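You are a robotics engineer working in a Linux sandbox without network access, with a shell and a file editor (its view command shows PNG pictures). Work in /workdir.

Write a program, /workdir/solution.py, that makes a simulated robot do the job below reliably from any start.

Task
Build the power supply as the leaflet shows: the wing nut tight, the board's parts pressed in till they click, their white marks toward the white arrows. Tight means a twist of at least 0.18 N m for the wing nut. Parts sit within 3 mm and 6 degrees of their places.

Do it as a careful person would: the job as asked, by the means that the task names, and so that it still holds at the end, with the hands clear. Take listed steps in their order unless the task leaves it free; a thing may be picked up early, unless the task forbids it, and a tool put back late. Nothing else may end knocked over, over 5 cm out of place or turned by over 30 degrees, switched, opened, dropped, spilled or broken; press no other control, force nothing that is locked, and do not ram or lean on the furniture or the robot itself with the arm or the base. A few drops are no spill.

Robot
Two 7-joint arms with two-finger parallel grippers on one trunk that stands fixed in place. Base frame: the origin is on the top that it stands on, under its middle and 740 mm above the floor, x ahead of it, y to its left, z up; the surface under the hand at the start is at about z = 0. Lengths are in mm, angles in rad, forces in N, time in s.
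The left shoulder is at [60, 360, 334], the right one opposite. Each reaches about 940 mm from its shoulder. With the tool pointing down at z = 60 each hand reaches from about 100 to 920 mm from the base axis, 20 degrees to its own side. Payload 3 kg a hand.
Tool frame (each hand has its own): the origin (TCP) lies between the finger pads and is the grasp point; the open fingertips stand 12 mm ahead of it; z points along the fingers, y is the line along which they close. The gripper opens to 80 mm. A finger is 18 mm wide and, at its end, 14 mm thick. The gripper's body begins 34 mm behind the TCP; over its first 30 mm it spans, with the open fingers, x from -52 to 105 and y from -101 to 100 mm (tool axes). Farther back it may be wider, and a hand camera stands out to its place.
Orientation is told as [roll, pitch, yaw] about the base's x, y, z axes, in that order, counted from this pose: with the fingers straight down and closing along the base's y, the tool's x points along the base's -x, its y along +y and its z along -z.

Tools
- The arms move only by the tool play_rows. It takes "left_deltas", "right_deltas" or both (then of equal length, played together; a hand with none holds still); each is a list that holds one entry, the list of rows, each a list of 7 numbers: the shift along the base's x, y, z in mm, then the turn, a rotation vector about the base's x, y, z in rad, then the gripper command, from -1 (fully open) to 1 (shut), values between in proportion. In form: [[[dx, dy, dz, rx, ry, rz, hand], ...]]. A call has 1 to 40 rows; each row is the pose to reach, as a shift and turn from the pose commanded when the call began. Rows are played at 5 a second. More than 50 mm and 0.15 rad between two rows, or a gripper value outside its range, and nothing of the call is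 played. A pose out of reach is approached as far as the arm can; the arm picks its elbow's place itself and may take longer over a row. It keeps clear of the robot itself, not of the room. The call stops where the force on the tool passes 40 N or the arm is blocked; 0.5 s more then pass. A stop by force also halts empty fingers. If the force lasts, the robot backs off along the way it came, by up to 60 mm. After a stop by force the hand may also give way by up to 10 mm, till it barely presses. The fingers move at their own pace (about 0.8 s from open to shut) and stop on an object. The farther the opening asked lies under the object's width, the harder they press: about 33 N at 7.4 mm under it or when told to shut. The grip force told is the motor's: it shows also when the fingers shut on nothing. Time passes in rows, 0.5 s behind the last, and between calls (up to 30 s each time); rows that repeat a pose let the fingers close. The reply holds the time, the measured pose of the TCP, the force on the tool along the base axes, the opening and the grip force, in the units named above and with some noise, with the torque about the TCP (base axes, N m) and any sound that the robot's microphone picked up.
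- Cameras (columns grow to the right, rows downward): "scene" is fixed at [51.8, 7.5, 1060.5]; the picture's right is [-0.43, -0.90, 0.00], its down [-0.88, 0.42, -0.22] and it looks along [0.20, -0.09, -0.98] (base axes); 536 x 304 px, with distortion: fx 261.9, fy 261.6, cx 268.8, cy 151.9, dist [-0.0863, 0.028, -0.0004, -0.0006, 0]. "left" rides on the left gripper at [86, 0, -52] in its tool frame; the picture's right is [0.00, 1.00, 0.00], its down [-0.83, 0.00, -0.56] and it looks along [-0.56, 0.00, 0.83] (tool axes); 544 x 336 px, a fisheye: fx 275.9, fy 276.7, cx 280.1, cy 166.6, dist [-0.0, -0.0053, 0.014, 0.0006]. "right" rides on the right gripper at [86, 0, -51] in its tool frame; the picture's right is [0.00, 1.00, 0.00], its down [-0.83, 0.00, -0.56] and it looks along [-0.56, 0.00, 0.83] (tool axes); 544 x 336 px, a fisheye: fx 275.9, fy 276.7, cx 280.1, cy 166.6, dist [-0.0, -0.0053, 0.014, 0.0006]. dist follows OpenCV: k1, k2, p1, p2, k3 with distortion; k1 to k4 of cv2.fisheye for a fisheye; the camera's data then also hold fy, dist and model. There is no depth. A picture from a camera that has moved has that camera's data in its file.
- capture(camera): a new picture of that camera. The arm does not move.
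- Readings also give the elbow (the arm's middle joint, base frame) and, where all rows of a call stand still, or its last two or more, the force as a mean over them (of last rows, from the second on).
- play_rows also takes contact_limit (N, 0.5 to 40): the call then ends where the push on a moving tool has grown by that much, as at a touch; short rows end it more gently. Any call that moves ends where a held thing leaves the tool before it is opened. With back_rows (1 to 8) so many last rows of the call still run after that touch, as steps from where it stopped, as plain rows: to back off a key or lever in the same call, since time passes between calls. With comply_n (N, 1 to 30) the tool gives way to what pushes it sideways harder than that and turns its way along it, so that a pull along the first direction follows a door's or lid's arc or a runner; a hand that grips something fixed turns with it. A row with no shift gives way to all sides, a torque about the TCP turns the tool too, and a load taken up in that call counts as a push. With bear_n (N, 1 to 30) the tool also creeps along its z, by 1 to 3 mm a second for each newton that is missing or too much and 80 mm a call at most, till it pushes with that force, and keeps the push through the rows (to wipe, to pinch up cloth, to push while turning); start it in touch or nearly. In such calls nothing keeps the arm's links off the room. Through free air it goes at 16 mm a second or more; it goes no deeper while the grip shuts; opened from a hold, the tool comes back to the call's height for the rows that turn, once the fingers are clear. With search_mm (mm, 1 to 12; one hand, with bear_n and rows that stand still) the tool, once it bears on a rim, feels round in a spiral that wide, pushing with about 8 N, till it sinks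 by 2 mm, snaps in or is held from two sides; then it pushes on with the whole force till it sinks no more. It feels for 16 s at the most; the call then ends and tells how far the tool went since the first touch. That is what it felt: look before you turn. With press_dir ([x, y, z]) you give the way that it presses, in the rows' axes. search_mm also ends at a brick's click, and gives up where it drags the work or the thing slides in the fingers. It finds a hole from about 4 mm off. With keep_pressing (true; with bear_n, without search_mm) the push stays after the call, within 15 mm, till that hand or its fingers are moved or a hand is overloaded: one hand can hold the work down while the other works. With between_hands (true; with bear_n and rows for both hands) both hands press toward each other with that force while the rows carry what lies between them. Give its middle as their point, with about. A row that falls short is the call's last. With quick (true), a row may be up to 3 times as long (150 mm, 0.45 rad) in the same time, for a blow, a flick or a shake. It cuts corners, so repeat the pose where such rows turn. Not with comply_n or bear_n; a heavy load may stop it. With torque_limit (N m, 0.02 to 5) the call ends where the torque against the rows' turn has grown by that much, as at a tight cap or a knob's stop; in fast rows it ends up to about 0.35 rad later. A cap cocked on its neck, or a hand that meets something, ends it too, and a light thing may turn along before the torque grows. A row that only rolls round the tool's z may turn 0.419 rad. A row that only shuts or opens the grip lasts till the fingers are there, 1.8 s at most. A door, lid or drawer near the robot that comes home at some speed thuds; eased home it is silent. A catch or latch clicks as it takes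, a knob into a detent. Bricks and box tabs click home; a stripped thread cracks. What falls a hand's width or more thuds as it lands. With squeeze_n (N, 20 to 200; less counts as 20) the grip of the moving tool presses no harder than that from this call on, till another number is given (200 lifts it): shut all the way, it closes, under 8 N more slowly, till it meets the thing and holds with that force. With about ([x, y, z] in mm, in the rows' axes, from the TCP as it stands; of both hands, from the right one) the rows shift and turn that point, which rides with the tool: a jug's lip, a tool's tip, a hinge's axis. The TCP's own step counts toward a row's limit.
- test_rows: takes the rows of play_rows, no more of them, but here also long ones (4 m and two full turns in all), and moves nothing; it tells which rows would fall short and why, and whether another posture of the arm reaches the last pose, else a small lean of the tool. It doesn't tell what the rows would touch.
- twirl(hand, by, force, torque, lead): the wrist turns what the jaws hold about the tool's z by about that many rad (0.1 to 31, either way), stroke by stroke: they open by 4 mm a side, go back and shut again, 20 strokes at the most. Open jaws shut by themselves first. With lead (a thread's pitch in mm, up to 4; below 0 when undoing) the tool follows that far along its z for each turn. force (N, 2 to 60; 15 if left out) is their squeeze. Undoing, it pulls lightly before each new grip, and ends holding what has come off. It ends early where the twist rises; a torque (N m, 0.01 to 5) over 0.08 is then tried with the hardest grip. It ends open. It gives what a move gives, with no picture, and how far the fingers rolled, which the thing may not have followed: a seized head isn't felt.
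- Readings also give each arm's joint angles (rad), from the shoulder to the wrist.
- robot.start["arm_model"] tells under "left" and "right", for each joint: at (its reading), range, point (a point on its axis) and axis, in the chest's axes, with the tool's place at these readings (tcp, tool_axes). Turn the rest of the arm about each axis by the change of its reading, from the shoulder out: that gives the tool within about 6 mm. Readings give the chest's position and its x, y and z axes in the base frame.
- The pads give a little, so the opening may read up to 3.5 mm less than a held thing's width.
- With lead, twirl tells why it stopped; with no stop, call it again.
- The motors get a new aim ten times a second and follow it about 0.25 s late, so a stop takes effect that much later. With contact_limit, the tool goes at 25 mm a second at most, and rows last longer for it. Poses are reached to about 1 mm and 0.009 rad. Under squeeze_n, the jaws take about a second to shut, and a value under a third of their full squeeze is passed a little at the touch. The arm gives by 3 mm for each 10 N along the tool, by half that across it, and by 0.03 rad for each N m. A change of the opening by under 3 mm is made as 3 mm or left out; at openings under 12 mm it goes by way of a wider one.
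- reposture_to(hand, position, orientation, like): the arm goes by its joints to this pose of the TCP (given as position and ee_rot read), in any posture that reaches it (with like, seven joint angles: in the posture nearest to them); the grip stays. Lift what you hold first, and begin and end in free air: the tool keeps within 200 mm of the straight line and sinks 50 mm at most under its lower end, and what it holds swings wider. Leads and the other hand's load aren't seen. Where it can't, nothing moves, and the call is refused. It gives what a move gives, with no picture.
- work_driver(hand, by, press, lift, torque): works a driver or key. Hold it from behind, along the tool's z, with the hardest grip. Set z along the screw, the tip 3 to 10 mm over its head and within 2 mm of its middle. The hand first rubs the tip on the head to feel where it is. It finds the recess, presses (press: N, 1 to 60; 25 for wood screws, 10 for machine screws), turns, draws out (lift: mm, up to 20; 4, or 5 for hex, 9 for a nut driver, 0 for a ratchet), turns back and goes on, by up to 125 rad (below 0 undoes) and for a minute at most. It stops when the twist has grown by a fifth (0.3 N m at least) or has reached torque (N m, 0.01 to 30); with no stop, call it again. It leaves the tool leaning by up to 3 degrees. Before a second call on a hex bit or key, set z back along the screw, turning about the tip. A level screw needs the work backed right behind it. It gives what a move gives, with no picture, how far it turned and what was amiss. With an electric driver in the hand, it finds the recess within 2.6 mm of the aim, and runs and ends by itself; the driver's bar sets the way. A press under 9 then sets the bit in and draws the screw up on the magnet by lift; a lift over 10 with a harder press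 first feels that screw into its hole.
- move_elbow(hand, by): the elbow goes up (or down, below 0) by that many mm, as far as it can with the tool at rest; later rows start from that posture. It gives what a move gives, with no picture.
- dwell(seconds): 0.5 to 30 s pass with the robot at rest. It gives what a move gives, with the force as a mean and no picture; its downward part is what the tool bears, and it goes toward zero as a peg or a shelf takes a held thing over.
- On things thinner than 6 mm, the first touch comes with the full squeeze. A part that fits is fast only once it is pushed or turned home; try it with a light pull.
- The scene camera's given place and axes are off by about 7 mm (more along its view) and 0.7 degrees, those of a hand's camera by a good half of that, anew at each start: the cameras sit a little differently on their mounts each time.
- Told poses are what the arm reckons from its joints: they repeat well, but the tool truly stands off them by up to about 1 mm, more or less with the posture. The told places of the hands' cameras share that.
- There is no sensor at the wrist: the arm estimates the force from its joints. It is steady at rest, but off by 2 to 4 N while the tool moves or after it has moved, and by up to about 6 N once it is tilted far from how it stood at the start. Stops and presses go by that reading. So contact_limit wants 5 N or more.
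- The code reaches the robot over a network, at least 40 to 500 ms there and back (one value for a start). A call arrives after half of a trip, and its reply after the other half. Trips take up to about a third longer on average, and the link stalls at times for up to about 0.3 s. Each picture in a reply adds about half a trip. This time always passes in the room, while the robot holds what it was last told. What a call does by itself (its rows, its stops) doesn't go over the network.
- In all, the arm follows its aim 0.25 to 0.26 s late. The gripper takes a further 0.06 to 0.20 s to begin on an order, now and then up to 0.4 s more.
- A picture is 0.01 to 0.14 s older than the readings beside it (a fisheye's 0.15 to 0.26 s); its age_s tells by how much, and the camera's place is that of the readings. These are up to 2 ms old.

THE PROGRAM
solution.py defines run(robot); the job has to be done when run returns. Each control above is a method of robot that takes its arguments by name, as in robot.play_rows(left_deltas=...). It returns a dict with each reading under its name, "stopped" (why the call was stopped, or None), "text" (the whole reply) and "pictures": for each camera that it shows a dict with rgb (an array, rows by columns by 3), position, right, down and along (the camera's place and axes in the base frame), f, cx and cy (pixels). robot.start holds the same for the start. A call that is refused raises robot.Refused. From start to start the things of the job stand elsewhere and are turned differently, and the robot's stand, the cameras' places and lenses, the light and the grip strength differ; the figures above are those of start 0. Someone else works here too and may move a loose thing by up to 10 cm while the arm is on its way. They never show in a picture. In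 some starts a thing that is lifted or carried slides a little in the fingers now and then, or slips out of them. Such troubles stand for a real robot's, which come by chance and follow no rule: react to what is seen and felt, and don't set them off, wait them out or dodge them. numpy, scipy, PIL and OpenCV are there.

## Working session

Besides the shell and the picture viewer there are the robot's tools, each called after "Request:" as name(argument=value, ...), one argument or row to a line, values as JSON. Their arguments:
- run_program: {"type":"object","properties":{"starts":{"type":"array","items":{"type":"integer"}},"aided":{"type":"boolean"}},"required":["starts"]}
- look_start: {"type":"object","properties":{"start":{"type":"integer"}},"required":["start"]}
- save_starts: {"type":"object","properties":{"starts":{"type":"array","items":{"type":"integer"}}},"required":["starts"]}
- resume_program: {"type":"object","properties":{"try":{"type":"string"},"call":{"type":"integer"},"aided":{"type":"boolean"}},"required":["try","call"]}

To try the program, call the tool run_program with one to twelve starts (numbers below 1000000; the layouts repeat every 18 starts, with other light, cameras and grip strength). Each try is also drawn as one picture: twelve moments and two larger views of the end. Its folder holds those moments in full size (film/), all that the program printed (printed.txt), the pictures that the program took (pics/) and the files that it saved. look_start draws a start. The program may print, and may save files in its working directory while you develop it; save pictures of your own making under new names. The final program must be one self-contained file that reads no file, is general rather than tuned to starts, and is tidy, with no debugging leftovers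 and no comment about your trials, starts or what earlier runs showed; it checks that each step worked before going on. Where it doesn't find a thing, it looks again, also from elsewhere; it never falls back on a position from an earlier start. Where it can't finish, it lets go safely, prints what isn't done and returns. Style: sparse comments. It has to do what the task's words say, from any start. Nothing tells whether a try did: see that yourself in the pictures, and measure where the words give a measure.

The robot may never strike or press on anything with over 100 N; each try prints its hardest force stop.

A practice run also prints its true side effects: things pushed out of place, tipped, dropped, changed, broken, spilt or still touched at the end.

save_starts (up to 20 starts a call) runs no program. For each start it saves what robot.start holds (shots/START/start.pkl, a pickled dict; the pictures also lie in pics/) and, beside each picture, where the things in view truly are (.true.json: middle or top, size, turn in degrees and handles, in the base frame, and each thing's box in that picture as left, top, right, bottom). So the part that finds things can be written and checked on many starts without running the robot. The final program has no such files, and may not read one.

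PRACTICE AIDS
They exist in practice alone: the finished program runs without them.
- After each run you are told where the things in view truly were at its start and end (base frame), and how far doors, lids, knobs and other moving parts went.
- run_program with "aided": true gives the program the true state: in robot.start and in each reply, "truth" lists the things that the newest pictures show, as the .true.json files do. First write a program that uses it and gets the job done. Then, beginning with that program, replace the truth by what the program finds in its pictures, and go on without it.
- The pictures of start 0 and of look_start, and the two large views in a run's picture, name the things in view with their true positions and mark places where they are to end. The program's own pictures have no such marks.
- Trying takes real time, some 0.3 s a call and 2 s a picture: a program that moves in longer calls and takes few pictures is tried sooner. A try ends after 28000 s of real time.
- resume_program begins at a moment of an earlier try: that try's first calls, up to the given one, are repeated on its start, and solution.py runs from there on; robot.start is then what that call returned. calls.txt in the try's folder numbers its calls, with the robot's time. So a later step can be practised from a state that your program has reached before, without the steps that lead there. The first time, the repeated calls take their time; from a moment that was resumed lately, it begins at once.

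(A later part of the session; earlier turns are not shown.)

```bash
cd /workdir && cat src/50_arm.py src/55_motion.py
```

```text
# ---------------------------------------------------------------- arms

# Balls round an arm that stands straight up: the joint that carries each, x, y, z over the base, radius.
LINK_BALLS = np.array([
    (0, 0, 0, 165, 60), (0, 0, 0, 215, 60), (0, 0, -15, 265, 64), (0, 0, -25, 325, 62), (0, 0, -78, 333, 58),
    (1, 0, 78, 333, 58), (1, 0, 25, 341, 62), (1, 0, 15, 400, 64), (1, 0, 0, 450, 60), (1, 0, 0, 500, 60),
    (2, 0, 0, 555, 60), (2, 41, 15, 602, 66), (2, 82, 0, 649, 60), (2, 82, 60, 649, 58),
    (3, 82, -60, 649, 58), (3, 41, -15, 697, 66), (3, 0, 0, 745, 60), (4, 0, 0, 800, 60), (4, 0, 12, 855, 56),
    (4, 0, 70, 880, 37), (4, 0, 82, 920, 38), (4, 0, 88, 960, 39), (4, 0, 88, 995, 43), (4, 0, 88, 1033, 47),
    (5, 0, 0, 1033, 57), (5, -44, 0, 1025, 54), (5, -88, 0, 1050, 48), (5, -88, 0, 990, 47), (6, -88, 0, 1112, 50)])
CARRIERS = LINK_BALLS[:, 0]
FIRST_FREE, FIRST_FOREARM, FIRST_WRIST, FIRST_HAND = 7, 19, 24, len(LINK_BALLS)


def hand_balls(opening):
    """Balls (x, y, z, radius) in the tool's frame that enclose the hand."""
    balls = [(0, y, z, 27) for y in np.linspace(-84, 84, 7) for z in (-51, -82)]
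    balls += [(-36, 0, -60, 29), (50, 0, -70, 18), (88, 0, -51, 21), (0, 0, -120, 52)]
    balls += [(0, side * (opening / 2 + y), z, r) for side in (-1, 1) for y, z, r in ((7, 3, 15), (17, -20, 18))]
    return np.array(balls, float)


def ball_gaps(centres, radii, other_centres, other_radii):
    """For each of the first balls, the distance from its surface to the nearest of the others."""
    squares = (np.sum(centres ** 2, -1)[..., None] + np.sum(other_centres ** 2, -1)[:, None]
               - 2 * centres @ other_centres.transpose(0, 2, 1))
    return (np.sqrt(np.abs(squares)) - other_radii).min(-1) - radii


def segment_distance(points, first, last):
    run = last - first
    share = np.clip(np.sum((points - first) * run, -1) / np.sum(run * run, -1), 0, 1)
    return np.linalg.norm(points - first - share[..., None] * run, axis=-1)


class Arm:
    """One arm's kinematics and its present state."""

    def __init__(self, hand, start):
        model, chest = start["arm_model"][hand], np.array(start["chest position"])
        self.hand = hand
        self.pivots, self.axes = np.array(model["point"]) + chest, unit(np.array(model["axis"]))
        self.rest, (self.low, self.high) = np.array(model["at"]), np.array(model["range"]).T
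        self.rest_tool = pose(model["tcp"] + chest, Rotation.from_matrix(np.transpose(model["tool_axes"])).as_matrix())
        self.crosses = np.array([np.cross(np.eye(3), axis) for axis in self.axes])
        self.shoulder = self.pivots[0]
        self.side = np.sign(self.shoulder[1])
        self.low, self.high = np.maximum(self.low, -MOST_BEND), np.minimum(self.high, MOST_BEND)
        spins, offsets = (each[0, CARRIERS] for each in self.links(np.zeros(7)))
        self.link_centres = np.einsum("ba,bac->bc", LINK_BALLS[:, 1:4] + self.shoulder * (1, 1, 0) - offsets, spins)
        self.refused = []
        self.read(start)
        self.aim, self.asked = self.tool, self.opening
        self.mount, self.balance = TOLD_MOUNT, 1.0
        self.load = None

    def read(self, reply):
        angles = Rotation.from_euler("xyz", reply[self.hand + "_ee_rot"])
        self.tool = pose(reply[self.hand + "_position"], angles.as_matrix()) @ DOWN
        self.joints = np.array(reply[self.hand + "_joint angles"])
        self.opening = reply[self.hand + "_width"]
        self.force = np.array(reply[self.hand + "_wrist_force"])
        self.moment = np.array(reply[self.hand + "_moment"])

    def links(self, joints):
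        """How each link is turned and shifted from its rest, for rows of joint angles."""
        angles = (np.atleast_2d(joints) - self.rest)[..., None, None]
        spins = np.eye(3) + np.sin(angles) * self.crosses + (1 - np.cos(angles)) * (self.crosses @ self.crosses)
        offsets = self.pivots[..., None] - spins @ self.pivots[..., None]
        for j in range(1, 7):
            spins[:, j], offsets[:, j] = spins[:, j - 1] @ spins[:, j], spins[:, j - 1] @ offsets[:, j] + offsets[:, j - 1]
        return spins, offsets[..., 0]

    def forward(self, joints):
        """Tool positions and axes, and the joints' pivots and axes, for rows of joint angles."""
        spins, offsets = self.links(joints)
        return (spins[:, 6] @ self.rest_tool[:3, 3] + offsets[:, 6], spins[:, 6] @ self.rest_tool[:3, :3],
                (spins @ self.pivots[..., None])[..., 0] + offsets, (spins @ self.axes[..., None])[..., 0])

    def tool_at(self, joints):
        position, spin = self.forward(joints)[:2]
        return pose(position[0], spin[0])

    def solve(self, target, seeds, steps=40):
        """Joint angles near the seeds that reach the target, which of them do, and how nimble they are."""
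        joints = np.atleast_2d(seeds).copy()
        for _ in range(steps):
            position, spin, pivots, axes = self.forward(joints)
            turning = Rotation.from_matrix(target[:3, :3] @ spin.transpose(0, 2, 1)).as_rotvec()
            error = np.c_[(target[:3, 3] - position) / 400, turning]
            rates = np.concatenate([np.cross(axes, position[:, None] - pivots) / 400, axes], 2)
            square = rates.transpose(0, 2, 1) @ rates
            if np.abs(error).max() < 2e-4:
                break
            step = (rates @ np.linalg.solve(square + 1e-3 * np.eye(6), error[..., None]))[..., 0]
            step *= np.minimum(1, 0.5 / (np.abs(step).max(1, keepdims=True) + 1e-9))
            joints = np.clip(joints + step, self.low + 0.07, self.high - 0.07)
        return joints, np.linalg.norm(error, axis=1) < 2e-3, np.sqrt(np.abs(np.linalg.eigvalsh(square)[:, 0]))

    def balls(self, joints):
        """Centres and radii of the balls round the links, the hand and its load."""
        spins, offsets = self.links(joints)
        carried = np.vstack([hand_balls(self.opening)] + ([self.load.ball()] if self.load else []))
        centres = np.vstack([self.link_centres, carry(self.rest_tool, carried[:, :3])])
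        carriers = np.r_[CARRIERS, [6] * len(carried)]
        return ((spins[:, carriers] @ centres[..., None])[..., 0] + offsets[:, carriers],
                np.r_[LINK_BALLS[:, 4], carried[:, 3]])

    def parking(self, spot):
        """A posture out of the way. If the other hand is to work near this arm's base, it turns its back on the spot."""
        ahead, inward = (spot[:2] - self.shoulder[:2]) * (1, -self.side)
        if np.hypot(ahead, inward) < 290:
            return np.r_[np.clip(np.arctan2(inward, ahead) - np.pi, -2.7, -1.3), FOLDED]
        return np.r_[min(self.joints[0], -1.3) if np.abs(self.joints[1:] - FOLDED).max() < 0.2 else -1.3, FOLDED]


FOLDED = np.array([-0.15, 0, 2.05, 0, 1.2, 0])
MOST_BEND = np.array([4, 4, 2.1, 2.91, 4, 4, 4])


def camera_pose(picture):
    axes = np.c_[picture["right"], picture["down"], picture["along"]]
    return pose(picture["position"], Rotation.from_matrix(axes).as_matrix())


# ---------------------------------------------------------------- moving

MAST = np.array([[10, 0, 70], [-172, 0, 900]], float)
CEILING, BACK, SIDE_TABLES = 870, -560, Shape(1e3).box(0, 1740, 4000, 2000, 0, 290).box(0, -1740, 4000, 2000, 0, 290)
MAST_FOOT = Shape(12).box(-10, 0, 165, 60, 0, 100, "other").rod(0, 0, 100, 0, 60, "other")
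ARM_FOOT = Shape(12).rod(0, 0, 150, 0, 150, taper=0.85).box(-85, 0, 140, 190, 0, 25).box(-70, 0, 140, 130, 0, 130)
ARM_TRUNK = Shape(1e3).rod(0, 0, 190, 0, 400).box(-85, 0, 150, 220, 0, 130)
FIXTURES = [(MAST_FOOT, np.eye(4)), (ARM_FOOT, shift(60, 360)), (ARM_FOOT, shift(60, -360))]


class Motion:
    """Moves the arms without touching the room, the things on the bench or each other."""

    def __init__(self, robot):
        self.robot = robot
        self.arms = [Arm(hand, robot.start) for hand in HANDS]
        self.random = np.random.default_rng(0)
        self.reply, self.clicked = robot.start, False

    def bulk(self):
        """Rough shapes and places of all that stands in the room."""
        raise NotImplementedError

    def other(self, arm):
        return self.arms[1 - self.arms.index(arm)]

    def call(self, control, **arguments):
        try:
            self.reply = getattr(self.robot, control)(**arguments)
        except self.robot.Refused as refusal:
            raise Refusal(str(refusal)) from None
        self.clicked |= any(line.startswith("heard") and ("snap" in line or "click" in line)
                            for line in self.reply["text"].splitlines())
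        readings = self.robot.dwell(seconds=1.5) if "left the tool" in self.reply["text"] else self.reply
        for arm in self.arms:
            arm.read(readings)
        "heard" in self.reply["text"] and debug("HEARD", said(self))
        for arm in self.arms:
            if arm.load and arm.opening < 0.4:
                debug("SLIPPED", said(self), arm.tool[:3, 3])
                arm.load, arm.aim = None, arm.tool
                raise Lost("it slipped out of the jaws")

    def fixed_distance(self, points):
        room = [points[..., 2], CEILING - points[..., 2], points[..., 0] - BACK, segment_distance(points, *MAST) - 30]
        return np.min(room + [shape.distance(place, points) for shape, place in
                              FIXTURES + [(SIDE_TABLES, np.eye(4))] + self.bulk()], 0)

    def base_room(self, centres, radii):
        """How far balls keep beyond the margin that the robot wants round the arms' bases."""
        return np.min([segment_distance(centres, arm.shoulder * (1, 1, 0), arm.shoulder) - radii
                       for arm in self.arms], (0, -1)) - BASE_MARGIN

    def clearance(self, arm, joints, with_hand=True, partner=None):
        """The room that the arm has in each posture. `partner` is a planned posture of the other arm.

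        The robot wants a margin between its links. The hand's room at the things is left out unless `with_hand`."""
        mate, joints = self.other(arm), np.atleast_2d(joints)
        (centres, radii), (theirs, their_radii) = arm.balls(joints), mate.balls(mate.joints if partner is None else partner)

        def gaps(first, others, sizes):
            return ball_gaps(centres[:, first:], radii[first:], others, sizes).min(1) - LINK_MARGIN

        outer = slice(FIRST_FREE, None if with_hand else FIRST_HAND)
        room = [(self.fixed_distance(centres[:, outer]) - radii[outer]).min(1),
                gaps(FIRST_FREE, theirs[:, :FIRST_HAND - 1], their_radii[:FIRST_HAND - 1]),
                gaps(FIRST_FOREARM, centres[:, :10], radii[:10]), gaps(FIRST_WRIST, centres[:, 10:14], radii[10:14]),
                ball_gaps(centres[:, outer], radii[outer], theirs[:, FIRST_HAND - 1:], their_radii[FIRST_HAND - 1:]).min(1)]
        wrist = slice(FIRST_WRIST, -1 if arm.load else None)
        room.append(self.base_room(centres[:, wrist], radii[wrist]))
        return np.min(room + [np.abs(joints - refused).max(1) * 200 - 25 for refused in arm.refused], 0)

    def postures(self, arm, stations, partner=None):
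        """Postures at the first station from which the tool can glide through the others: (cost, joints), best first.

        The other arm is taken to be parked, unless `partner` gives its posture."""
        partner = self.other(arm).parking(stations[0][:3, 3]) if partner is None else partner
        seeds = self.random.uniform(arm.low, arm.high, (150, 7))
        seeds[:60, [1, 3, 5]] = self.random.normal((0, 2.2, 1), 0.4, (60, 3))
        seeds[:60, [0, 2, 4]] *= 0.4
        seeds[60:120, 1:6] = self.random.normal(np.repeat(CRAMPED, 20, 0), (0.3, 0.4, 0.1, 0.3, 0.2))
        seeds[60:120:2, [2, 4]] *= -1
        seeds[0] = arm.joints
        first, good, nimble = arm.solve(stations[0], seeds)
        first, nimble = first[good], nimble[good]
        if not len(first):
            return []
        joints, slack = first, np.minimum(first - arm.low, arm.high - first)
        room = self.clearance(arm, first, partner=partner)
        for before, station in zip(stations, stations[1:]):
            distance, angle = gap(before, station)
            for step in blend(before, station, int(max(distance / 50, angle / 25)) + 1):
                moved, good, now_nimble = arm.solve(step, joints, 12)
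                good &= np.abs(moved - joints).max(1) < 0.7
                joints, nimble = moved, np.minimum(nimble, now_nimble)
                slack = np.minimum(slack, np.minimum(joints - arm.low, arm.high - joints))
                room = np.minimum(room, np.where(good, self.clearance(arm, joints, False, partner), -1))
        cost = (12 * np.sum(np.maximum(0.45 - slack, 0) ** 2, 1) + 60 * np.maximum(0.2 - nimble, 0) ** 2
                + (np.maximum(40 - room, 0) / 30) ** 2 + 0.04 * np.sum((first - arm.joints) ** 2, 1)
                + 0.12 * np.sum(first[:, [2, 4]] ** 2, 1) + 0.05 * first[:, 0] ** 2)
        order = [k for k in np.argsort(cost) if room[k] > 3 and slack[k].min() > 0.1 and nimble[k] > 0.04]
        return [(cost[k], first[k]) for k in order]

    def route(self, arm, goal):
        """Joint angles to pass on a clear way to the goal, or None."""
        ends = np.array([arm.joints, goal])
        tight = self.clearance(arm, ends)

        def free(first, last):
            line = np.linspace(first, last, int(np.abs(last - first).max() / 0.03) + 2)
            away = np.abs(line[:, None] - ends).max(2)
            needed = np.minimum(25, (np.minimum(tight, 25) - 2 + 40 * np.maximum(away - 0.1, 0)).min(1))
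            return all(np.all(self.clearance(arm, line[k::4]) > needed[k::4])
                       for k in (0, 2, 1, 3) if k < len(line))

        if free(*ends):
            return [goal]
        trees = [[(ends[0], None)], [(ends[1], None)]]
        for attempt in range(1200):
            grown, target = trees[attempt % 2], trees[1 - attempt % 2]
            wish = np.clip(self.random.normal(ends[0] + self.random.random() * (ends[1] - ends[0]),
                                              0.3 + attempt / 400), arm.low + 0.1, arm.high - 0.1)
            near = min(grown, key=lambda node: np.sum((node[0] - wish) ** 2))
            node = (near[0] + (wish - near[0]) * min(1, 0.7 / np.abs(wish - near[0]).max()), near)
            if not free(near[0], node[0]):
                continue
            grown.append(node)
            across = min(target, key=lambda other: np.sum((other[0] - node[0]) ** 2))
            if free(node[0], across[0]):
                head, tail = (node, across) if attempt % 2 == 0 else (across, node)
                way = lineage(head)[::-1] + lineage(tail)
                short = [0]
                while short[-1] < len(way) - 1:
                    here = short[-1]
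                    short.append(next(k for k in range(len(way) - 1, here, -1)
                                      if k == here + 1 or free(way[here], way[k])))
                return [way[k] for k in short[1:]]
        return None

    def travel(self, arm, goal, target=None):
        """Goes to a posture through free air; False if there is no way."""
        for _ in range(3):
            way = self.route(arm, goal)
            if way is None:
                debug("no route", arm.joints, goal)
                return False
            stops = np.vstack([np.linspace(first, last, int(np.abs((last - first) * SWING).max()) + 2)[1:]
                               for first, last in zip([arm.joints] + way, way)])
            if all(self.reposture(arm, joints, target if k == len(stops) - 1 else None)
                   for k, joints in enumerate(stops)):
                return True
        return False

    def reposture(self, arm, joints, target=None, splits=1):
        target = arm.tool_at(joints) if target is None else target
        axes = (target @ DOWN)[:3, :3]
        angles = [np.arctan2(axes[2, 1], axes[2, 2]), -np.arcsin(np.clip(axes[2, 0], -1, 1)), np.arctan2(axes[1, 0], axes[0, 0])]
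        try:
            self.call("reposture_to", hand=arm.hand, position=target[:3, 3].tolist(),
                      orientation=[float(angle) for angle in angles], like=joints.tolist())
        except Refusal:
            debug("refused", arm.hand, arm.joints, joints, self.other(arm).joints, self.clearance(arm, joints))
            arm.refused += [joints] * (splits == 0)
            return (splits > 0 and self.reposture(arm, (arm.joints + joints) / 2, None, splits - 1)
                    and self.reposture(arm, joints, target, splits - 1))
        arrived = gap(arm.tool, target)[0] < 4 and not self.reply["stopped"]
        (not arrived or np.abs(arm.joints - joints).max() > 0.2) and debug("reposture off", arm.hand, self.reply["stopped"], gap(arm.tool, target), arm.joints - joints, joints)
        arm.aim = target if arrived else arm.tool
        if self.reply["stopped"]:
            raise Trouble("the arm met something on its way")
        return arrived

    def reach(self, arm, stations, options=None):
        """Brings the tool to the first station, in a posture that suits the others; False if it cannot.

        The other arm makes way, unless it holds something."""
        mate, tried = self.other(arm), []
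        options = self.postures(arm, stations, mate.joints if mate.load else None) if options is None else options
        if options and not mate.load:
            self.park(mate, stations[0][:3, 3])
        for _, joints in options:
            if len(tried) < 3 and all(np.abs(joints - old).max() > 0.8 for old in tried):
                if self.travel(arm, joints, stations[0]):
                    return True
                tried.append(joints)
        return False

    def park(self, arm, spot=np.zeros(3)):
        """Takes the arm out of the way of the other one, which is to work at that spot."""
        goal = arm.parking(spot)
        if np.abs(arm.joints - goal).max() > 0.2 and not self.travel(arm, goal):
            self.glide(arm, shift(z=60) @ arm.aim)
            self.travel(arm, goal)

    def play(self, arm, targets, opening=None, **options):
        """Plays one row for each pose. Gives why the call was stopped, or None."""
        if opening is not None:
            arm.asked = opening
        grip = float(np.clip(1 - arm.asked / 40, -1, 1))
        rows = [[*(target[:3, 3] - arm.aim[:3, 3]).tolist(),
                 *Rotation.from_matrix(target[:3, :3] @ arm.aim[:3, :3].T).as_rotvec().tolist(), grip]
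                for target in targets]
        self.call("play_rows", **{arm.hand + "_deltas": [rows]}, **options)
        distance, angle = gap(arm.tool, targets[-1])
        astray = self.reply["stopped"] or "bear_n" in options or distance > 6 or angle > 2
        astray and not options and debug("astray", self.reply["stopped"], distance, angle, arm.joints)
        arm.aim = arm.tool if astray else targets[-1]
        return self.reply["stopped"]

    def glide(self, arm, target, step=30, opening=None, **options):
        """Moves the tool in a straight line, by `step` in each row. Tells whether it got there."""
        distance, angle = gap(arm.aim, target)
        count = min(int(max(distance / step, angle / 7)) + 1, 38)
        self.play(arm, blend(arm.aim, target, count) + [target], opening, **options)
        return arm.aim is target

    def move(self, arm, target, step=30):
        if not self.glide(arm, target, step):
            raise Trouble("the hand did not get where it should")

    def jaws(self, arm, opening):
        self.play(arm, [arm.aim] * 3, opening)

    def look(self, arm):
        shot = self.robot.capture(camera=arm.hand)
        picture = shot["pictures"][arm.hand]
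        tool = pose(arm.tool[:3, 3], camera_pose(picture)[:3, :3] @ TOLD_MOUNT[:3, :3].T)
        view = View(picture, arm.hand, tool, arm.mount, arm.opening, arm.balance)
        record(view, picture, self, shot)
        return view


LINK_MARGIN, BASE_MARGIN = 15, 99
CRAMPED = [(0.3, -0.8, 2.7, 1.8, 0.3), (0.5, 0.3, 2.7, 2.6, -0.25), (1.4, -1.1, 2.7, 1.4, 1.8)]    # for work near the base
SWING = np.array([1.1, 1.1, 1.1, 1.1, 0.8, 0.8, 0.3])
TOLD_MOUNT = shift(86.5, 0, -51.7) @ turn("y", -34.2) @ turn("z", 90)


def blend(first, last, count):
    turning = Rotation.from_matrix(last[:3, :3] @ first[:3, :3].T).as_rotvec()
    return [pose(first[:3, 3] + (last[:3, 3] - first[:3, 3]) * share,
                 Rotation.from_rotvec(turning * share).as_matrix() @ first[:3, :3])
            for share in np.arange(1, count + 1) / count]


def lineage(node):
    return [] if node is None else [node[0]] + lineage(node[1])


def viewpoint(spot, yaw, tilt, distance):
    """The tool's pose at which the camera looks at the spot, `tilt` degrees off the vertical."""
    camera = turn("z", yaw) @ turn("y", 34.2 - tilt) @ DOWN @ pose(axes=TOLD_MOUNT[:3, :3])
    return shift(*spot) @ camera @ shift(z=-distance) @ inverse(TOLD_MOUNT)
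```

```bash
cd /workdir && cat src/60_bench.py src/70_looking.py
```

```text
# ---------------------------------------------------------------- what is known of the bench

@dataclass(eq=False)
class Part:
    name: str
    socket: str
    place: np.ndarray = None    # while it lies loose
    fitted: np.ndarray = None   # in the board's frame, once it is home
    missed: list = field(default_factory=list)      # the hands and tool poses with which a pick failed
    tried: bool = False         # its ends look alike, but a try has told which is up
    fault: str = None

    @property
    def kind(self):
        return KINDS[self.name]

    @property
    def alike(self):
        return HALF_TURNS if self.tried else self.kind.alike


@dataclass
class Load:
    part: Part
    held: np.ndarray            # the part in the tool's frame
    width: float
    doubtful: bool = False
    examined: int = 0
    misfits: int = 0

    def ball(self):
        return np.r_[self.held[:3, 3], np.linalg.norm(self.part.kind.bulk.corners, axis=1).max()]

    def grasp(self):
        return Grasp(inverse(self.held), self.width, 0, ())


def level_yaw(place):
    """The yaw about a part's axis at which the jaws close level."""
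    return round(heading(place[2])) if abs(place[2, 2]) < 0.98 else 0


def fits_round(kind, grasp):
    return hand_room(grasp.tool, grasp.width + 1.5, [(kind.bulk, np.eye(4))]) > 0.2


def makeshifts(part, lifts):
    """The lifts set off to one side or turned about the vertical, for a part that no hand gets square to."""
    found = [Grasp(lift.tool @ shift(y=aside), lift.width + 2 * abs(aside), lift.cost + abs(aside) / 8, lift.way + (aside,), lift)
             for lift in lifts if lift.cost < 4 for aside in (7, -7, 14, -14) if lift.width + 2 * abs(aside) < 68]
    for lift in {lift.way: lift for lift in lifts[::-1] if lean(part.place @ lift.tool @ DOWN) < 25}.values():
        for angle in (20, -20, 35, -35):
            tool = pose(lift.tool[:3, 3], Rotation.from_rotvec(part.place[2, :3] * np.radians(angle)).as_matrix() @ lift.tool[:3, :3])
            for span in np.arange(lift.width, 60, 2):
                grasp = Grasp(tool, span, lift.cost + abs(angle) / 20, lift.way + (angle,), lift)
                if fits_round(part.kind, grasp):
                    found.append(grasp)
                    break
    return sorted(found, key=lambda grasp: grasp.cost)


def crowding(room):
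    return (max(5 - room, 0) / 3.5) ** 2


def takeovers(lift, finals):
    """The final grasps that leave room for a hand in `lift`, as (cost, grasp), the best of each way."""
    found = {}
    for width in {final.width for final in finals}:
        group = [final for final in finals if final.width == width]
        for final, room in zip(group, hands_apart(lift, group)):
            if room > 2 and final.cost + crowding(room) < found.get(final.way, [np.inf])[0]:
                found[final.way] = (final.cost + crowding(room), final)
    return sorted(found.values(), key=lambda option: option[0])


def set_on_side(kind, grasp, side):
    """The tool's pose, over the origin, that stands a part on that side as nearly as the hand allows, and the lean left."""
    upright = DOWN @ inverse(grasp.tool)
    turning = Rotation.align_vectors([-UP], [upright[:3, :3] @ side])[0].as_rotvec()
    for left in range(0, 91, 3):
        rest = twist(np.r_[0, 0, 0, turning - unit(turning) * min(np.radians(left), np.linalg.norm(turning))])
        tool = set_down(kind.shape, (0, 0), rest @ pose(axes=upright[:3, :3])) @ grasp.tool
        lowest = carry(tool, hand_points(grasp.width + 10))[:, 2].min()
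        if lowest > -1:
            return shift(z=max(1 - lowest, 0)) @ tool, left
    return shift(z=1 - lowest) @ tool, 0


def wall_behind(board, leaflet):
    """The nearest that the wall can be: it is behind the leaflet, and the board stands well clear of it."""
    return shift(leaflet[0, 3] + np.clip(board[0, 3] + 398 - leaflet[0, 3], 200, 255))


class Bench:
    """The places of the things, and the grasps that they leave room for."""

    def __init__(self):
        self.parts = [Part(*step) for step in STEPS]
        self.board = self.leaflet = self.holder = self.wall = None
        self.unsurveyed = True

    def things(self, but=None):
        if self.leaflet is None:
            return UNKNOWN_ROOM
        things = [(BOARD_BULK, self.board), (LEAFLET_BULK, self.leaflet), (WALL, self.wall)]
        things += [(HOLDER_BULK, self.holder)] * (self.holder is not None) + [(CLUTTER, np.eye(4))] * self.unsurveyed
        places = [(part, part.place if part.fitted is None else self.board @ part.fitted) for part in self.parts]
        return things + [(part.kind.bulk, place) for part, place in places if place is not None and part is not but]

    def scenery(self, but):
        """The painted things that may show behind a part."""
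        things = [(BOARD, self.board)] + [(HOLDER, self.holder)] * (self.holder is not None)
        return things + [(part.kind.shape, self.board @ part.fitted) for part in self.parts
                         if part.fitted is not None and part is not but]

    def is_raised(self, spot):
        """Whether what lies at the spot may be lying on the board or on the holder."""
        return any(shape.distance(place, np.array([[*spot[:2], 5]]))[0] < 12
                   for shape, place in self.things() if shape in (BOARD_BULK, HOLDER_BULK))

    def homes(self, part, held):
        """The poses in which the part is home with the hand above it."""
        middle = self.board @ shift(*SOCKETS[part.socket], part.kind.seated)
        homes = [middle @ turned for turned in part.alike if lean(turned @ inverse(held) @ DOWN) < part.kind.most_lean + 14]
        if part.kind.round and homes:
            start = heading((homes[0] @ inverse(held))[:, 1])
            homes = [shift(*middle[:3, 3]) @ turn("z", yaw - start) @ pose(axes=homes[0][:3, :3]) for yaw in range(0, 360, 30)]
        return homes

    def room_at_home(self, part, tool, width):
        """The hand's room on letting go, and its opening then. What goes over the stud may drop the last bit."""
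        tool, things = shift(z=1.5 * (part.socket == "stud")) @ tool, self.things(part)
        room = hand_room(tool, width + 7, things)
        return (room, width + 7) if room > 2 or room < -1 else (min(hand_room(tool, width + 4, things), 2), width + 4)

    def finals(self, part, start):
        """The grasps in which the part can be put home. They cost more if it is crowded there or they hide the mark."""
        kind, rooms, found = part.kind, {}, []

        def room_at(tool, width):
            key = (width, *np.round(tool[:3].ravel(), 2) + 0.0)
            if key not in rooms:
                rooms[key] = self.room_at_home(part, tool, width)[0]
            return rooms[key]

        for end_up in [UPRIGHT, INVERTED][:1 + any(turned[2, 2] < 0 for turned in part.alike)]:
            for grasp in grasps(kind, shift(z=kind.seated) @ end_up, (0, 180, 20, -20), kind.most_lean + 1, start):
                if grasp.cost < 5 and fits_round(kind, grasp) and (part.name != "nut" or grasp.way[0] == 0):
                    best = 0
                    for home in self.homes(part, inverse(grasp.tool)):
                        best = best if best > 5 else max(best, room_at(home @ grasp.tool, grasp.width))
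                    if best > 1.3:
                        hidden = np.clip(5 * (kind.mark_seen + 0.4 + grasp.tool[0, 0]), 0, 3)
                        cost = grasp.cost + crowding(best) + hidden + 2 * (grasp.way[2] % 180 > 0)
                        found.append(Grasp(grasp.tool, grasp.width, cost, grasp.way))
        return sorted(found, key=lambda grasp: grasp.cost)

    def approach(self, part, grasp):
        """The cost and the opening with which the hand gets to a grasp of a loose part; None if it cannot."""
        tool, things = part.place @ grasp.tool, self.things(part) + FIXTURES
        if not fits_round(part.kind, grasp):
            return None
        options = []
        for play, cost in ((13, 0), (7, 0.5)):
            opening = grasp.width + play
            room = hand_room(tool, opening, things)
            if room > 1.5 and carry(tool, hand_points(opening))[:, 2].min() > 0.4:
                room = min(room, *(hand_room(tool @ shift(z=-back), opening, things) for back in (15, 40)))
                options += [(cost + crowding(room), opening)] if room > 1.5 else []
                if room > 4:
                    break
        return min(options, default=None)

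    def clear_spots(self, part, arm, fitter):
        """Spots on the mat with much room round them and easy to reach, also for the arm that is to fit the part."""
        spots = grid(np.arange(160, 561, 20.0), np.arange(-500, 501, 20.0), [10])
        room = np.min([shape.distance(place, spots + (0, 0, z)) for shape, place in self.things(part) + FIXTURES
                       for z in (-5, 60)], 0)
        awkward = 0.5 * np.maximum(spots[:, 0] + 220 - self.wall[0, 3], 0) + self.random.uniform(0, 8, len(spots))
        for each in (arm, fitter):
            away = np.linalg.norm(spots[:, :2] - each.shoulder[:2], axis=1)
            awkward += 0.4 * np.maximum(380 - away, 0) + 0.05 * np.maximum(away - 520, 0) + 0.4 * np.maximum(away - 680, 0)
        return spots[np.argsort(awkward - np.minimum(room, 110)), :2]


WALL = Shape(1e3).box(100, 0, 200, 3000, 0, 2000)
CLUTTER = Shape(1e3).box(300, 0, 700, 1400, 0, 60)
UNKNOWN_ROOM = [(Shape(1e3).box(700, 0, 600, 3000, 0, 275), np.eye(4)), (CLUTTER, np.eye(4)), (WALL, shift(680))]


# ---------------------------------------------------------------- looking

def hide(views, hiding, behind=()):
    for view in views:
        view.hiding, view.behind = hiding, behind
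    return views


def far_masks(leaflet=None):
    masks = [(MAST_FOOT, np.eye(4)), (ARM_TRUNK, shift(60, 360)), (ARM_TRUNK, shift(60, -360))]
    return masks + [(LEAFLET_SHADE, leaflet)] * (leaflet is not None)


class Looking(Motion, Bench):
    """Keeps the knowledge of the bench up to date."""

    def __init__(self, robot):
        Motion.__init__(self, robot)
        Bench.__init__(self)
        self.first_views = self.first_board = self.first_things = None

    def bulk(self):
        return self.things()

    def by_reach(self, spot):
        return sorted(self.arms, key=lambda arm: -arm.side * spot[1])

    def look_from(self, arm, spot, yaw, tilt, distance):
        """A list with the view from there, empty if the arm cannot get there."""
        return [self.look(arm)] if self.reach(arm, [viewpoint(spot, yaw, tilt, distance)]) else []

    def overview(self, yaw):
        views = []
        for arm in self.arms:
            TAG[0] = "survey"
            self.park(self.other(arm))
            if not arm.load and arm.opening < 75:
                self.jaws(arm, 80)
            for x, y in ((400, 90), (230, 100), (250, 420), (420, 400)):
                views += self.look_from(arm, (x, y * arm.side, 0), yaw, 0, 420)
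        return views

    def in_the_way(self, but):
        return [thing for thing in self.things(but) if thing[0] is not WALL]

    def find_fixtures(self, views):
        """Finds the board, the leaflet and the holder, and hides them in the views. False if they do not show."""
        masks = far_masks()
        hide(views, masks)
        board = find_board(views)
        if board is None:
            return False
        if self.board is None or gap(self.board, board)[0] > 4 or gap(self.board, board)[1] > 1.5:
            self.board = board
        masks.append((BOARD_BULK, self.board))
        masks += [(part.kind.bulk, self.board @ part.fitted) for part in self.parts if part.fitted is not None]
        leaflet = find_leaflet(views)
        if leaflet is None:
            return False
        masks.append((LEAFLET_SHADE, leaflet))
        if self.wall is None:
            self.wall = wall_behind(board, leaflet)
        self.leaflet, self.holder = leaflet, find_holder(views)
        masks += [(HOLDER_BULK, self.holder)] * (self.holder is not None)
        return True

    def survey(self):
        """Finds the things on the bench, and learns how the cameras sit on the hands."""
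        for arm in self.arms:
            self.glide(arm, shift(z=max(0, 350 - arm.tool[2, 3])) @ arm.aim)
        views = []
        for yaw in SURVEY_YAWS:
            fresh = self.overview(yaw)
            for arm in self.arms:
                own = [view for view in fresh if view.hand == arm.hand]
                gains = white_balance(own) if own else 1.0
                arm.balance = arm.balance * gains
                for view in own:
                    view.rgb = (view.rgb * gains).astype(np.float32)
            views += fresh
            if self.find_fixtures(views):
                break
        else:
            raise Trouble("the board and its leaflet are not found")
        for arm in self.arms[::-1]:
            self.calibrate(arm)
        for view in views:
            view.mount = self.arms[HANDS.index(view.hand)].mount
        if self.take_stock(views):
            self.add_finds(views, True)
            self.first_views, self.first_board, self.first_things = views, self.board, self.things()

    def calibrate(self, arm):
        views, middle = [], carry(self.board, (0, -40, PCB_TOP))
        TAG[0] = "calib"
        for yaw, tilt, distance in ((0, 34, 175), (85, 25, 175), (0, 0, 200), (-85, 25, 175), (-170 * arm.side, 25, 185),
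                                    (50, 30, 195), (-50, 30, 195), (130, 20, 200), (-130, 20, 200), (180, 10, 220), (0, 20, 230)):
            fresh = self.look_from(arm, middle, yaw, tilt, distance)
            views += fresh
            if fresh and len(views) >= 5:
                count, board = fit_mount(views, self.board)
                if count >= 4:
                    arm.mount, self.board = views[0].mount, board
                    return
        raise Trouble("the board is not seen well enough")

    def loose_parts(self):
        carried = [arm.load.part for arm in self.arms if arm.load]
        return [part for part in self.parts if part.fitted is None and part not in carried]

    def take_stock(self, views):
        """Forgets the parts whose places are bare, and looks for all that are missing. False if the views are no good."""
        if not self.find_fixtures(views):
            return False
        for part in self.loose_parts():
            if part.name == "card" and self.holder is not None:
                part.place = self.card_in_holder(views)
            elif part.place is not None and evidence(best_views(views, part.place[:3, 3], 2), part.kind, part.place) < -0.3:
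                debug("forgotten", part.name)
                part.place = None
        self.add_finds(views, False)
        self.unsurveyed = False
        return True

    def add_finds(self, views, doubtful):
        loose = self.loose_parts()
        hide(views, views[0].hiding + [(part.kind.bulk, part.place) for part in loose if part.place is not None])
        missing = [part for part in loose if part.place is None]
        for part, place in zip(missing, find_parts(views, [part.kind for part in missing], doubtful) if missing else []):
            part.place = place

    def card_in_holder(self, views):
        card, slot = KINDS["card"], self.holder @ CARD_SLOT
        near = best_views(views, carry(slot, (0, 0, 12)), 3)
        place = read_marks(near, card, slot)
        debug("card", evidence(near, card, place))
        return place if self.unsurveyed or evidence(near, card, place) > 0.1 else None

    def guesses(self, part, views):
        """Places where a missing part may be: on the mat, or wherever the bench has changed since the survey."""
        if not self.take_stock(views):
            return
        yield part.place
        masks, bulks = views[0].hiding, [kind.bulk for kind in KINDS.values()]
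        hide(views, far_masks(self.leaflet) + [thing for thing in self.things(part) + self.first_things if thing[0] in bulks])
        spots = new_spots(views, self.first_views, self.board, self.first_board, 4)
        yield from (shift(*spot) @ ON_BACK for spot in spots)
        hide(views, masks)
        self.add_finds(views, True)
        yield part.place

    def search(self, part):
        """Looks over the whole bench again, until the part is found."""
        views, part.tried = [], False
        for yaw in SURVEY_YAWS:
            views += self.overview(yaw)
            for part.place in self.guesses(part, views):
                if part.place is not None:
                    with suppress(Lost):
                        self.inspect(part, guessed=True)
                        return
        raise Failure("it is nowhere to be seen")

    def close_views(self, part, place):
        """Two near views of a part from different sides, one of them toward its top if it lies, and their arm."""
        spot, axis, hiding = place[:3, 3], place[:3, 2], self.in_the_way(part)
        TAG[0] = "inspect " + part.name
        for arm in self.by_reach(spot):
            first = heading(-axis) if abs(axis[2]) < 0.7 and len(part.kind.spins) > 2 else heading(spot - arm.shoulder)
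            first = heading(place[:3, 0]) + 30 if part.name == "card" else first
            views, yaws = [], []
            for tilt, distance in ((36, 160), (15, 200), (52, 200), (25, 260), (55, 270)):
                for yaw in first + np.array([0, 40, -40, 110, -110, 180, 75, -75, 145, -145]):
                    if len(views) < 2 and all(np.cos(np.radians(yaw - old)) < 0.4 for old in yaws):
                        camera = (viewpoint(spot, yaw, tilt, distance) @ TOLD_MOUNT)[:3, 3]
                        hidden = cast([(shape, shift(*-camera) @ where) for shape, where in hiding],
                                      unit(spot - camera)[None])[0][0] < distance - 5
                        found = [] if hidden else self.look_from(arm, spot, yaw, tilt, distance)
                        views, yaws = views + found, yaws + [yaw] * len(found)
            if views:
                return hide(views, hiding, self.scenery(part) * self.is_raised(spot)), arm
        part.place = None
        raise Lost("no hand gets a view of it")

    def inspect(self, part, guessed=False):
        """Measures where a part lies. Gives the arm that is over it."""
        views, arm = self.close_views(part, part.place)
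        kind, spot = part.kind, part.place[:3, 3]
        if part.name == "card" and lean(part.place) < 10:
            place, share = refine(views, kind.shape, read_marks(views, kind, part.place),
                                  (2, 2, 1.5, 0.05, 0.05, 0.05), (8, 5, 3, 2))
        else:
            place, share = locate(views, kind, spot, 9, self.is_raised(spot))
            if share < 0.6 or guessed:
                place, share = max((place, share), locate(views, kind, spot, 27, self.is_raised(spot)), key=lambda fit: fit[1])
        debug("inspect", part.name, len(views), share, evidence(views, kind, place), place[:3, 3], lean(place), truly(part, place))
        if share < (0.5 if guessed else 0.42) or evidence(views, kind, place) < (0.2 if guessed else -0.3):
            part.place = None
            raise Lost("it is not where it was")
        part.place = min((place @ turned for turned in kind.alike), key=lambda each: gap(each, part.place)[1])
        return arm

    def sight(self, arm, view):
        """Brings the board's place up to date from a near view."""
        view.hiding = [thing for thing in self.in_the_way(None) if thing[0] is not BOARD_BULK]
        if arm.load:
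            view.hiding.append((arm.load.part.kind.bulk, view.tool @ arm.load.held))
        board, share = refine([view], BOARD, self.board, (2, 2, 0.7, 0.002, 0.002, 0.02), (8, 5, 3, 2))
        debug("board", share, degs(inverse(self.board) @ board))
        if share < 0.4:
            raise Lost("the board is not where it was")
        self.board = board

    def check_load(self, arm):
        """Measures how the part sits in the jaws. Gives the view."""
        load, view = arm.load, self.look(arm)
        kind, place = load.part.kind, view.tool @ load.held
        fitted, share = refine([view], kind.shape, place, (0.3, 0.2, 1.5, 0.01, 0.03, 0.003), (6, 3, 2), "other", view.tool)
        slid, slid_share = relocate_held([view], kind, place)
        apart = np.linalg.norm(slid[:3, 3] - fitted[:3, 3]) + np.degrees(np.arccos(min(slid[:3, 2] @ fitted[:3, 2], 1))) / 3
        load.doubtful = (slid_share > share + 0.1 + 0.1 * load.examined and apart > 2
                         or (share < 0.4 or abs(arm.opening - load.width + 1) > 4) and not load.examined)
        if kind.spins is FINE and load.held[2, 2] < -0.9 and not load.doubtful:
            spun, seen = read_held_spin(view, kind, fitted), -load.held[0, 0] > kind.mark_seen
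            load.doubtful = gap(fitted, spun)[1] > 12 and load.examined < 2 or not seen and not load.examined
            debug("spin", seen, load.held[0, 0], heading((inverse(fitted) @ spun)[:, 0]), heading(spun[:, 0]) - 90)
            fitted = spun if seen else fitted
        debug("load", arm.opening, share, slid_share, "DOUBT" * bool(load.doubtful), (inverse(view.tool) @ fitted - load.held)[:3, 3], gap(place, fitted)[1], (inverse(view.tool) @ slid - load.held)[:3, 3], gap(place, slid)[1], truly(load.part, fitted))
        if load.doubtful:
            raise Trouble("it has slid in the jaws")
        load.held = inverse(view.tool) @ fitted
        return view

    def examine(self, arm):
        """Shows the held part to the other hand's camera, and measures it in the views of both."""
        load, mate = arm.load, self.other(arm)
        TAG[0] = "examine " + load.part.name
        for x, yaw in ((330, -90), (330, -60), (280, -120), (330, 0)):
            if self.reach(arm, [shift(x, 40 * arm.side, 180) @ turn("z", yaw * arm.side) @ DOWN]):
                break
        views = [self.look(arm)]
        place = views[0].tool @ load.held
        for aside, tilt, distance in ((0, 65, 180), (30, 60, 190), (-30, 60, 190), (0, 50, 240), (40, 75, 240), (-40, 75, 240)):
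            if len(views) < 2:
                views += self.look_from(mate, place[:3, 3], heading(arm.tool[:, 0]) + aside, tilt, distance)
        hide(views[1:], hand_shapes(arm.opening, arm.tool, PAD_SEEN))
        found, share = relocate_held(views, load.part.kind, place)
        found = read_marks(views, load.part.kind, found, MARK_MARGIN)
        debug("examine", len(views), share, degs(inverse(views[0].tool) @ found @ inverse(load.held))[3:], (inverse(views[0].tool) @ found - load.held)[:3, 3], truly(load.part, found))
        load.held, load.doubtful, load.examined = inverse(views[0].tool) @ found, False, load.examined + 1
        self.park(mate)


SURVEY_YAWS = (0, 50, -50)
MARK_MARGIN = 25
```

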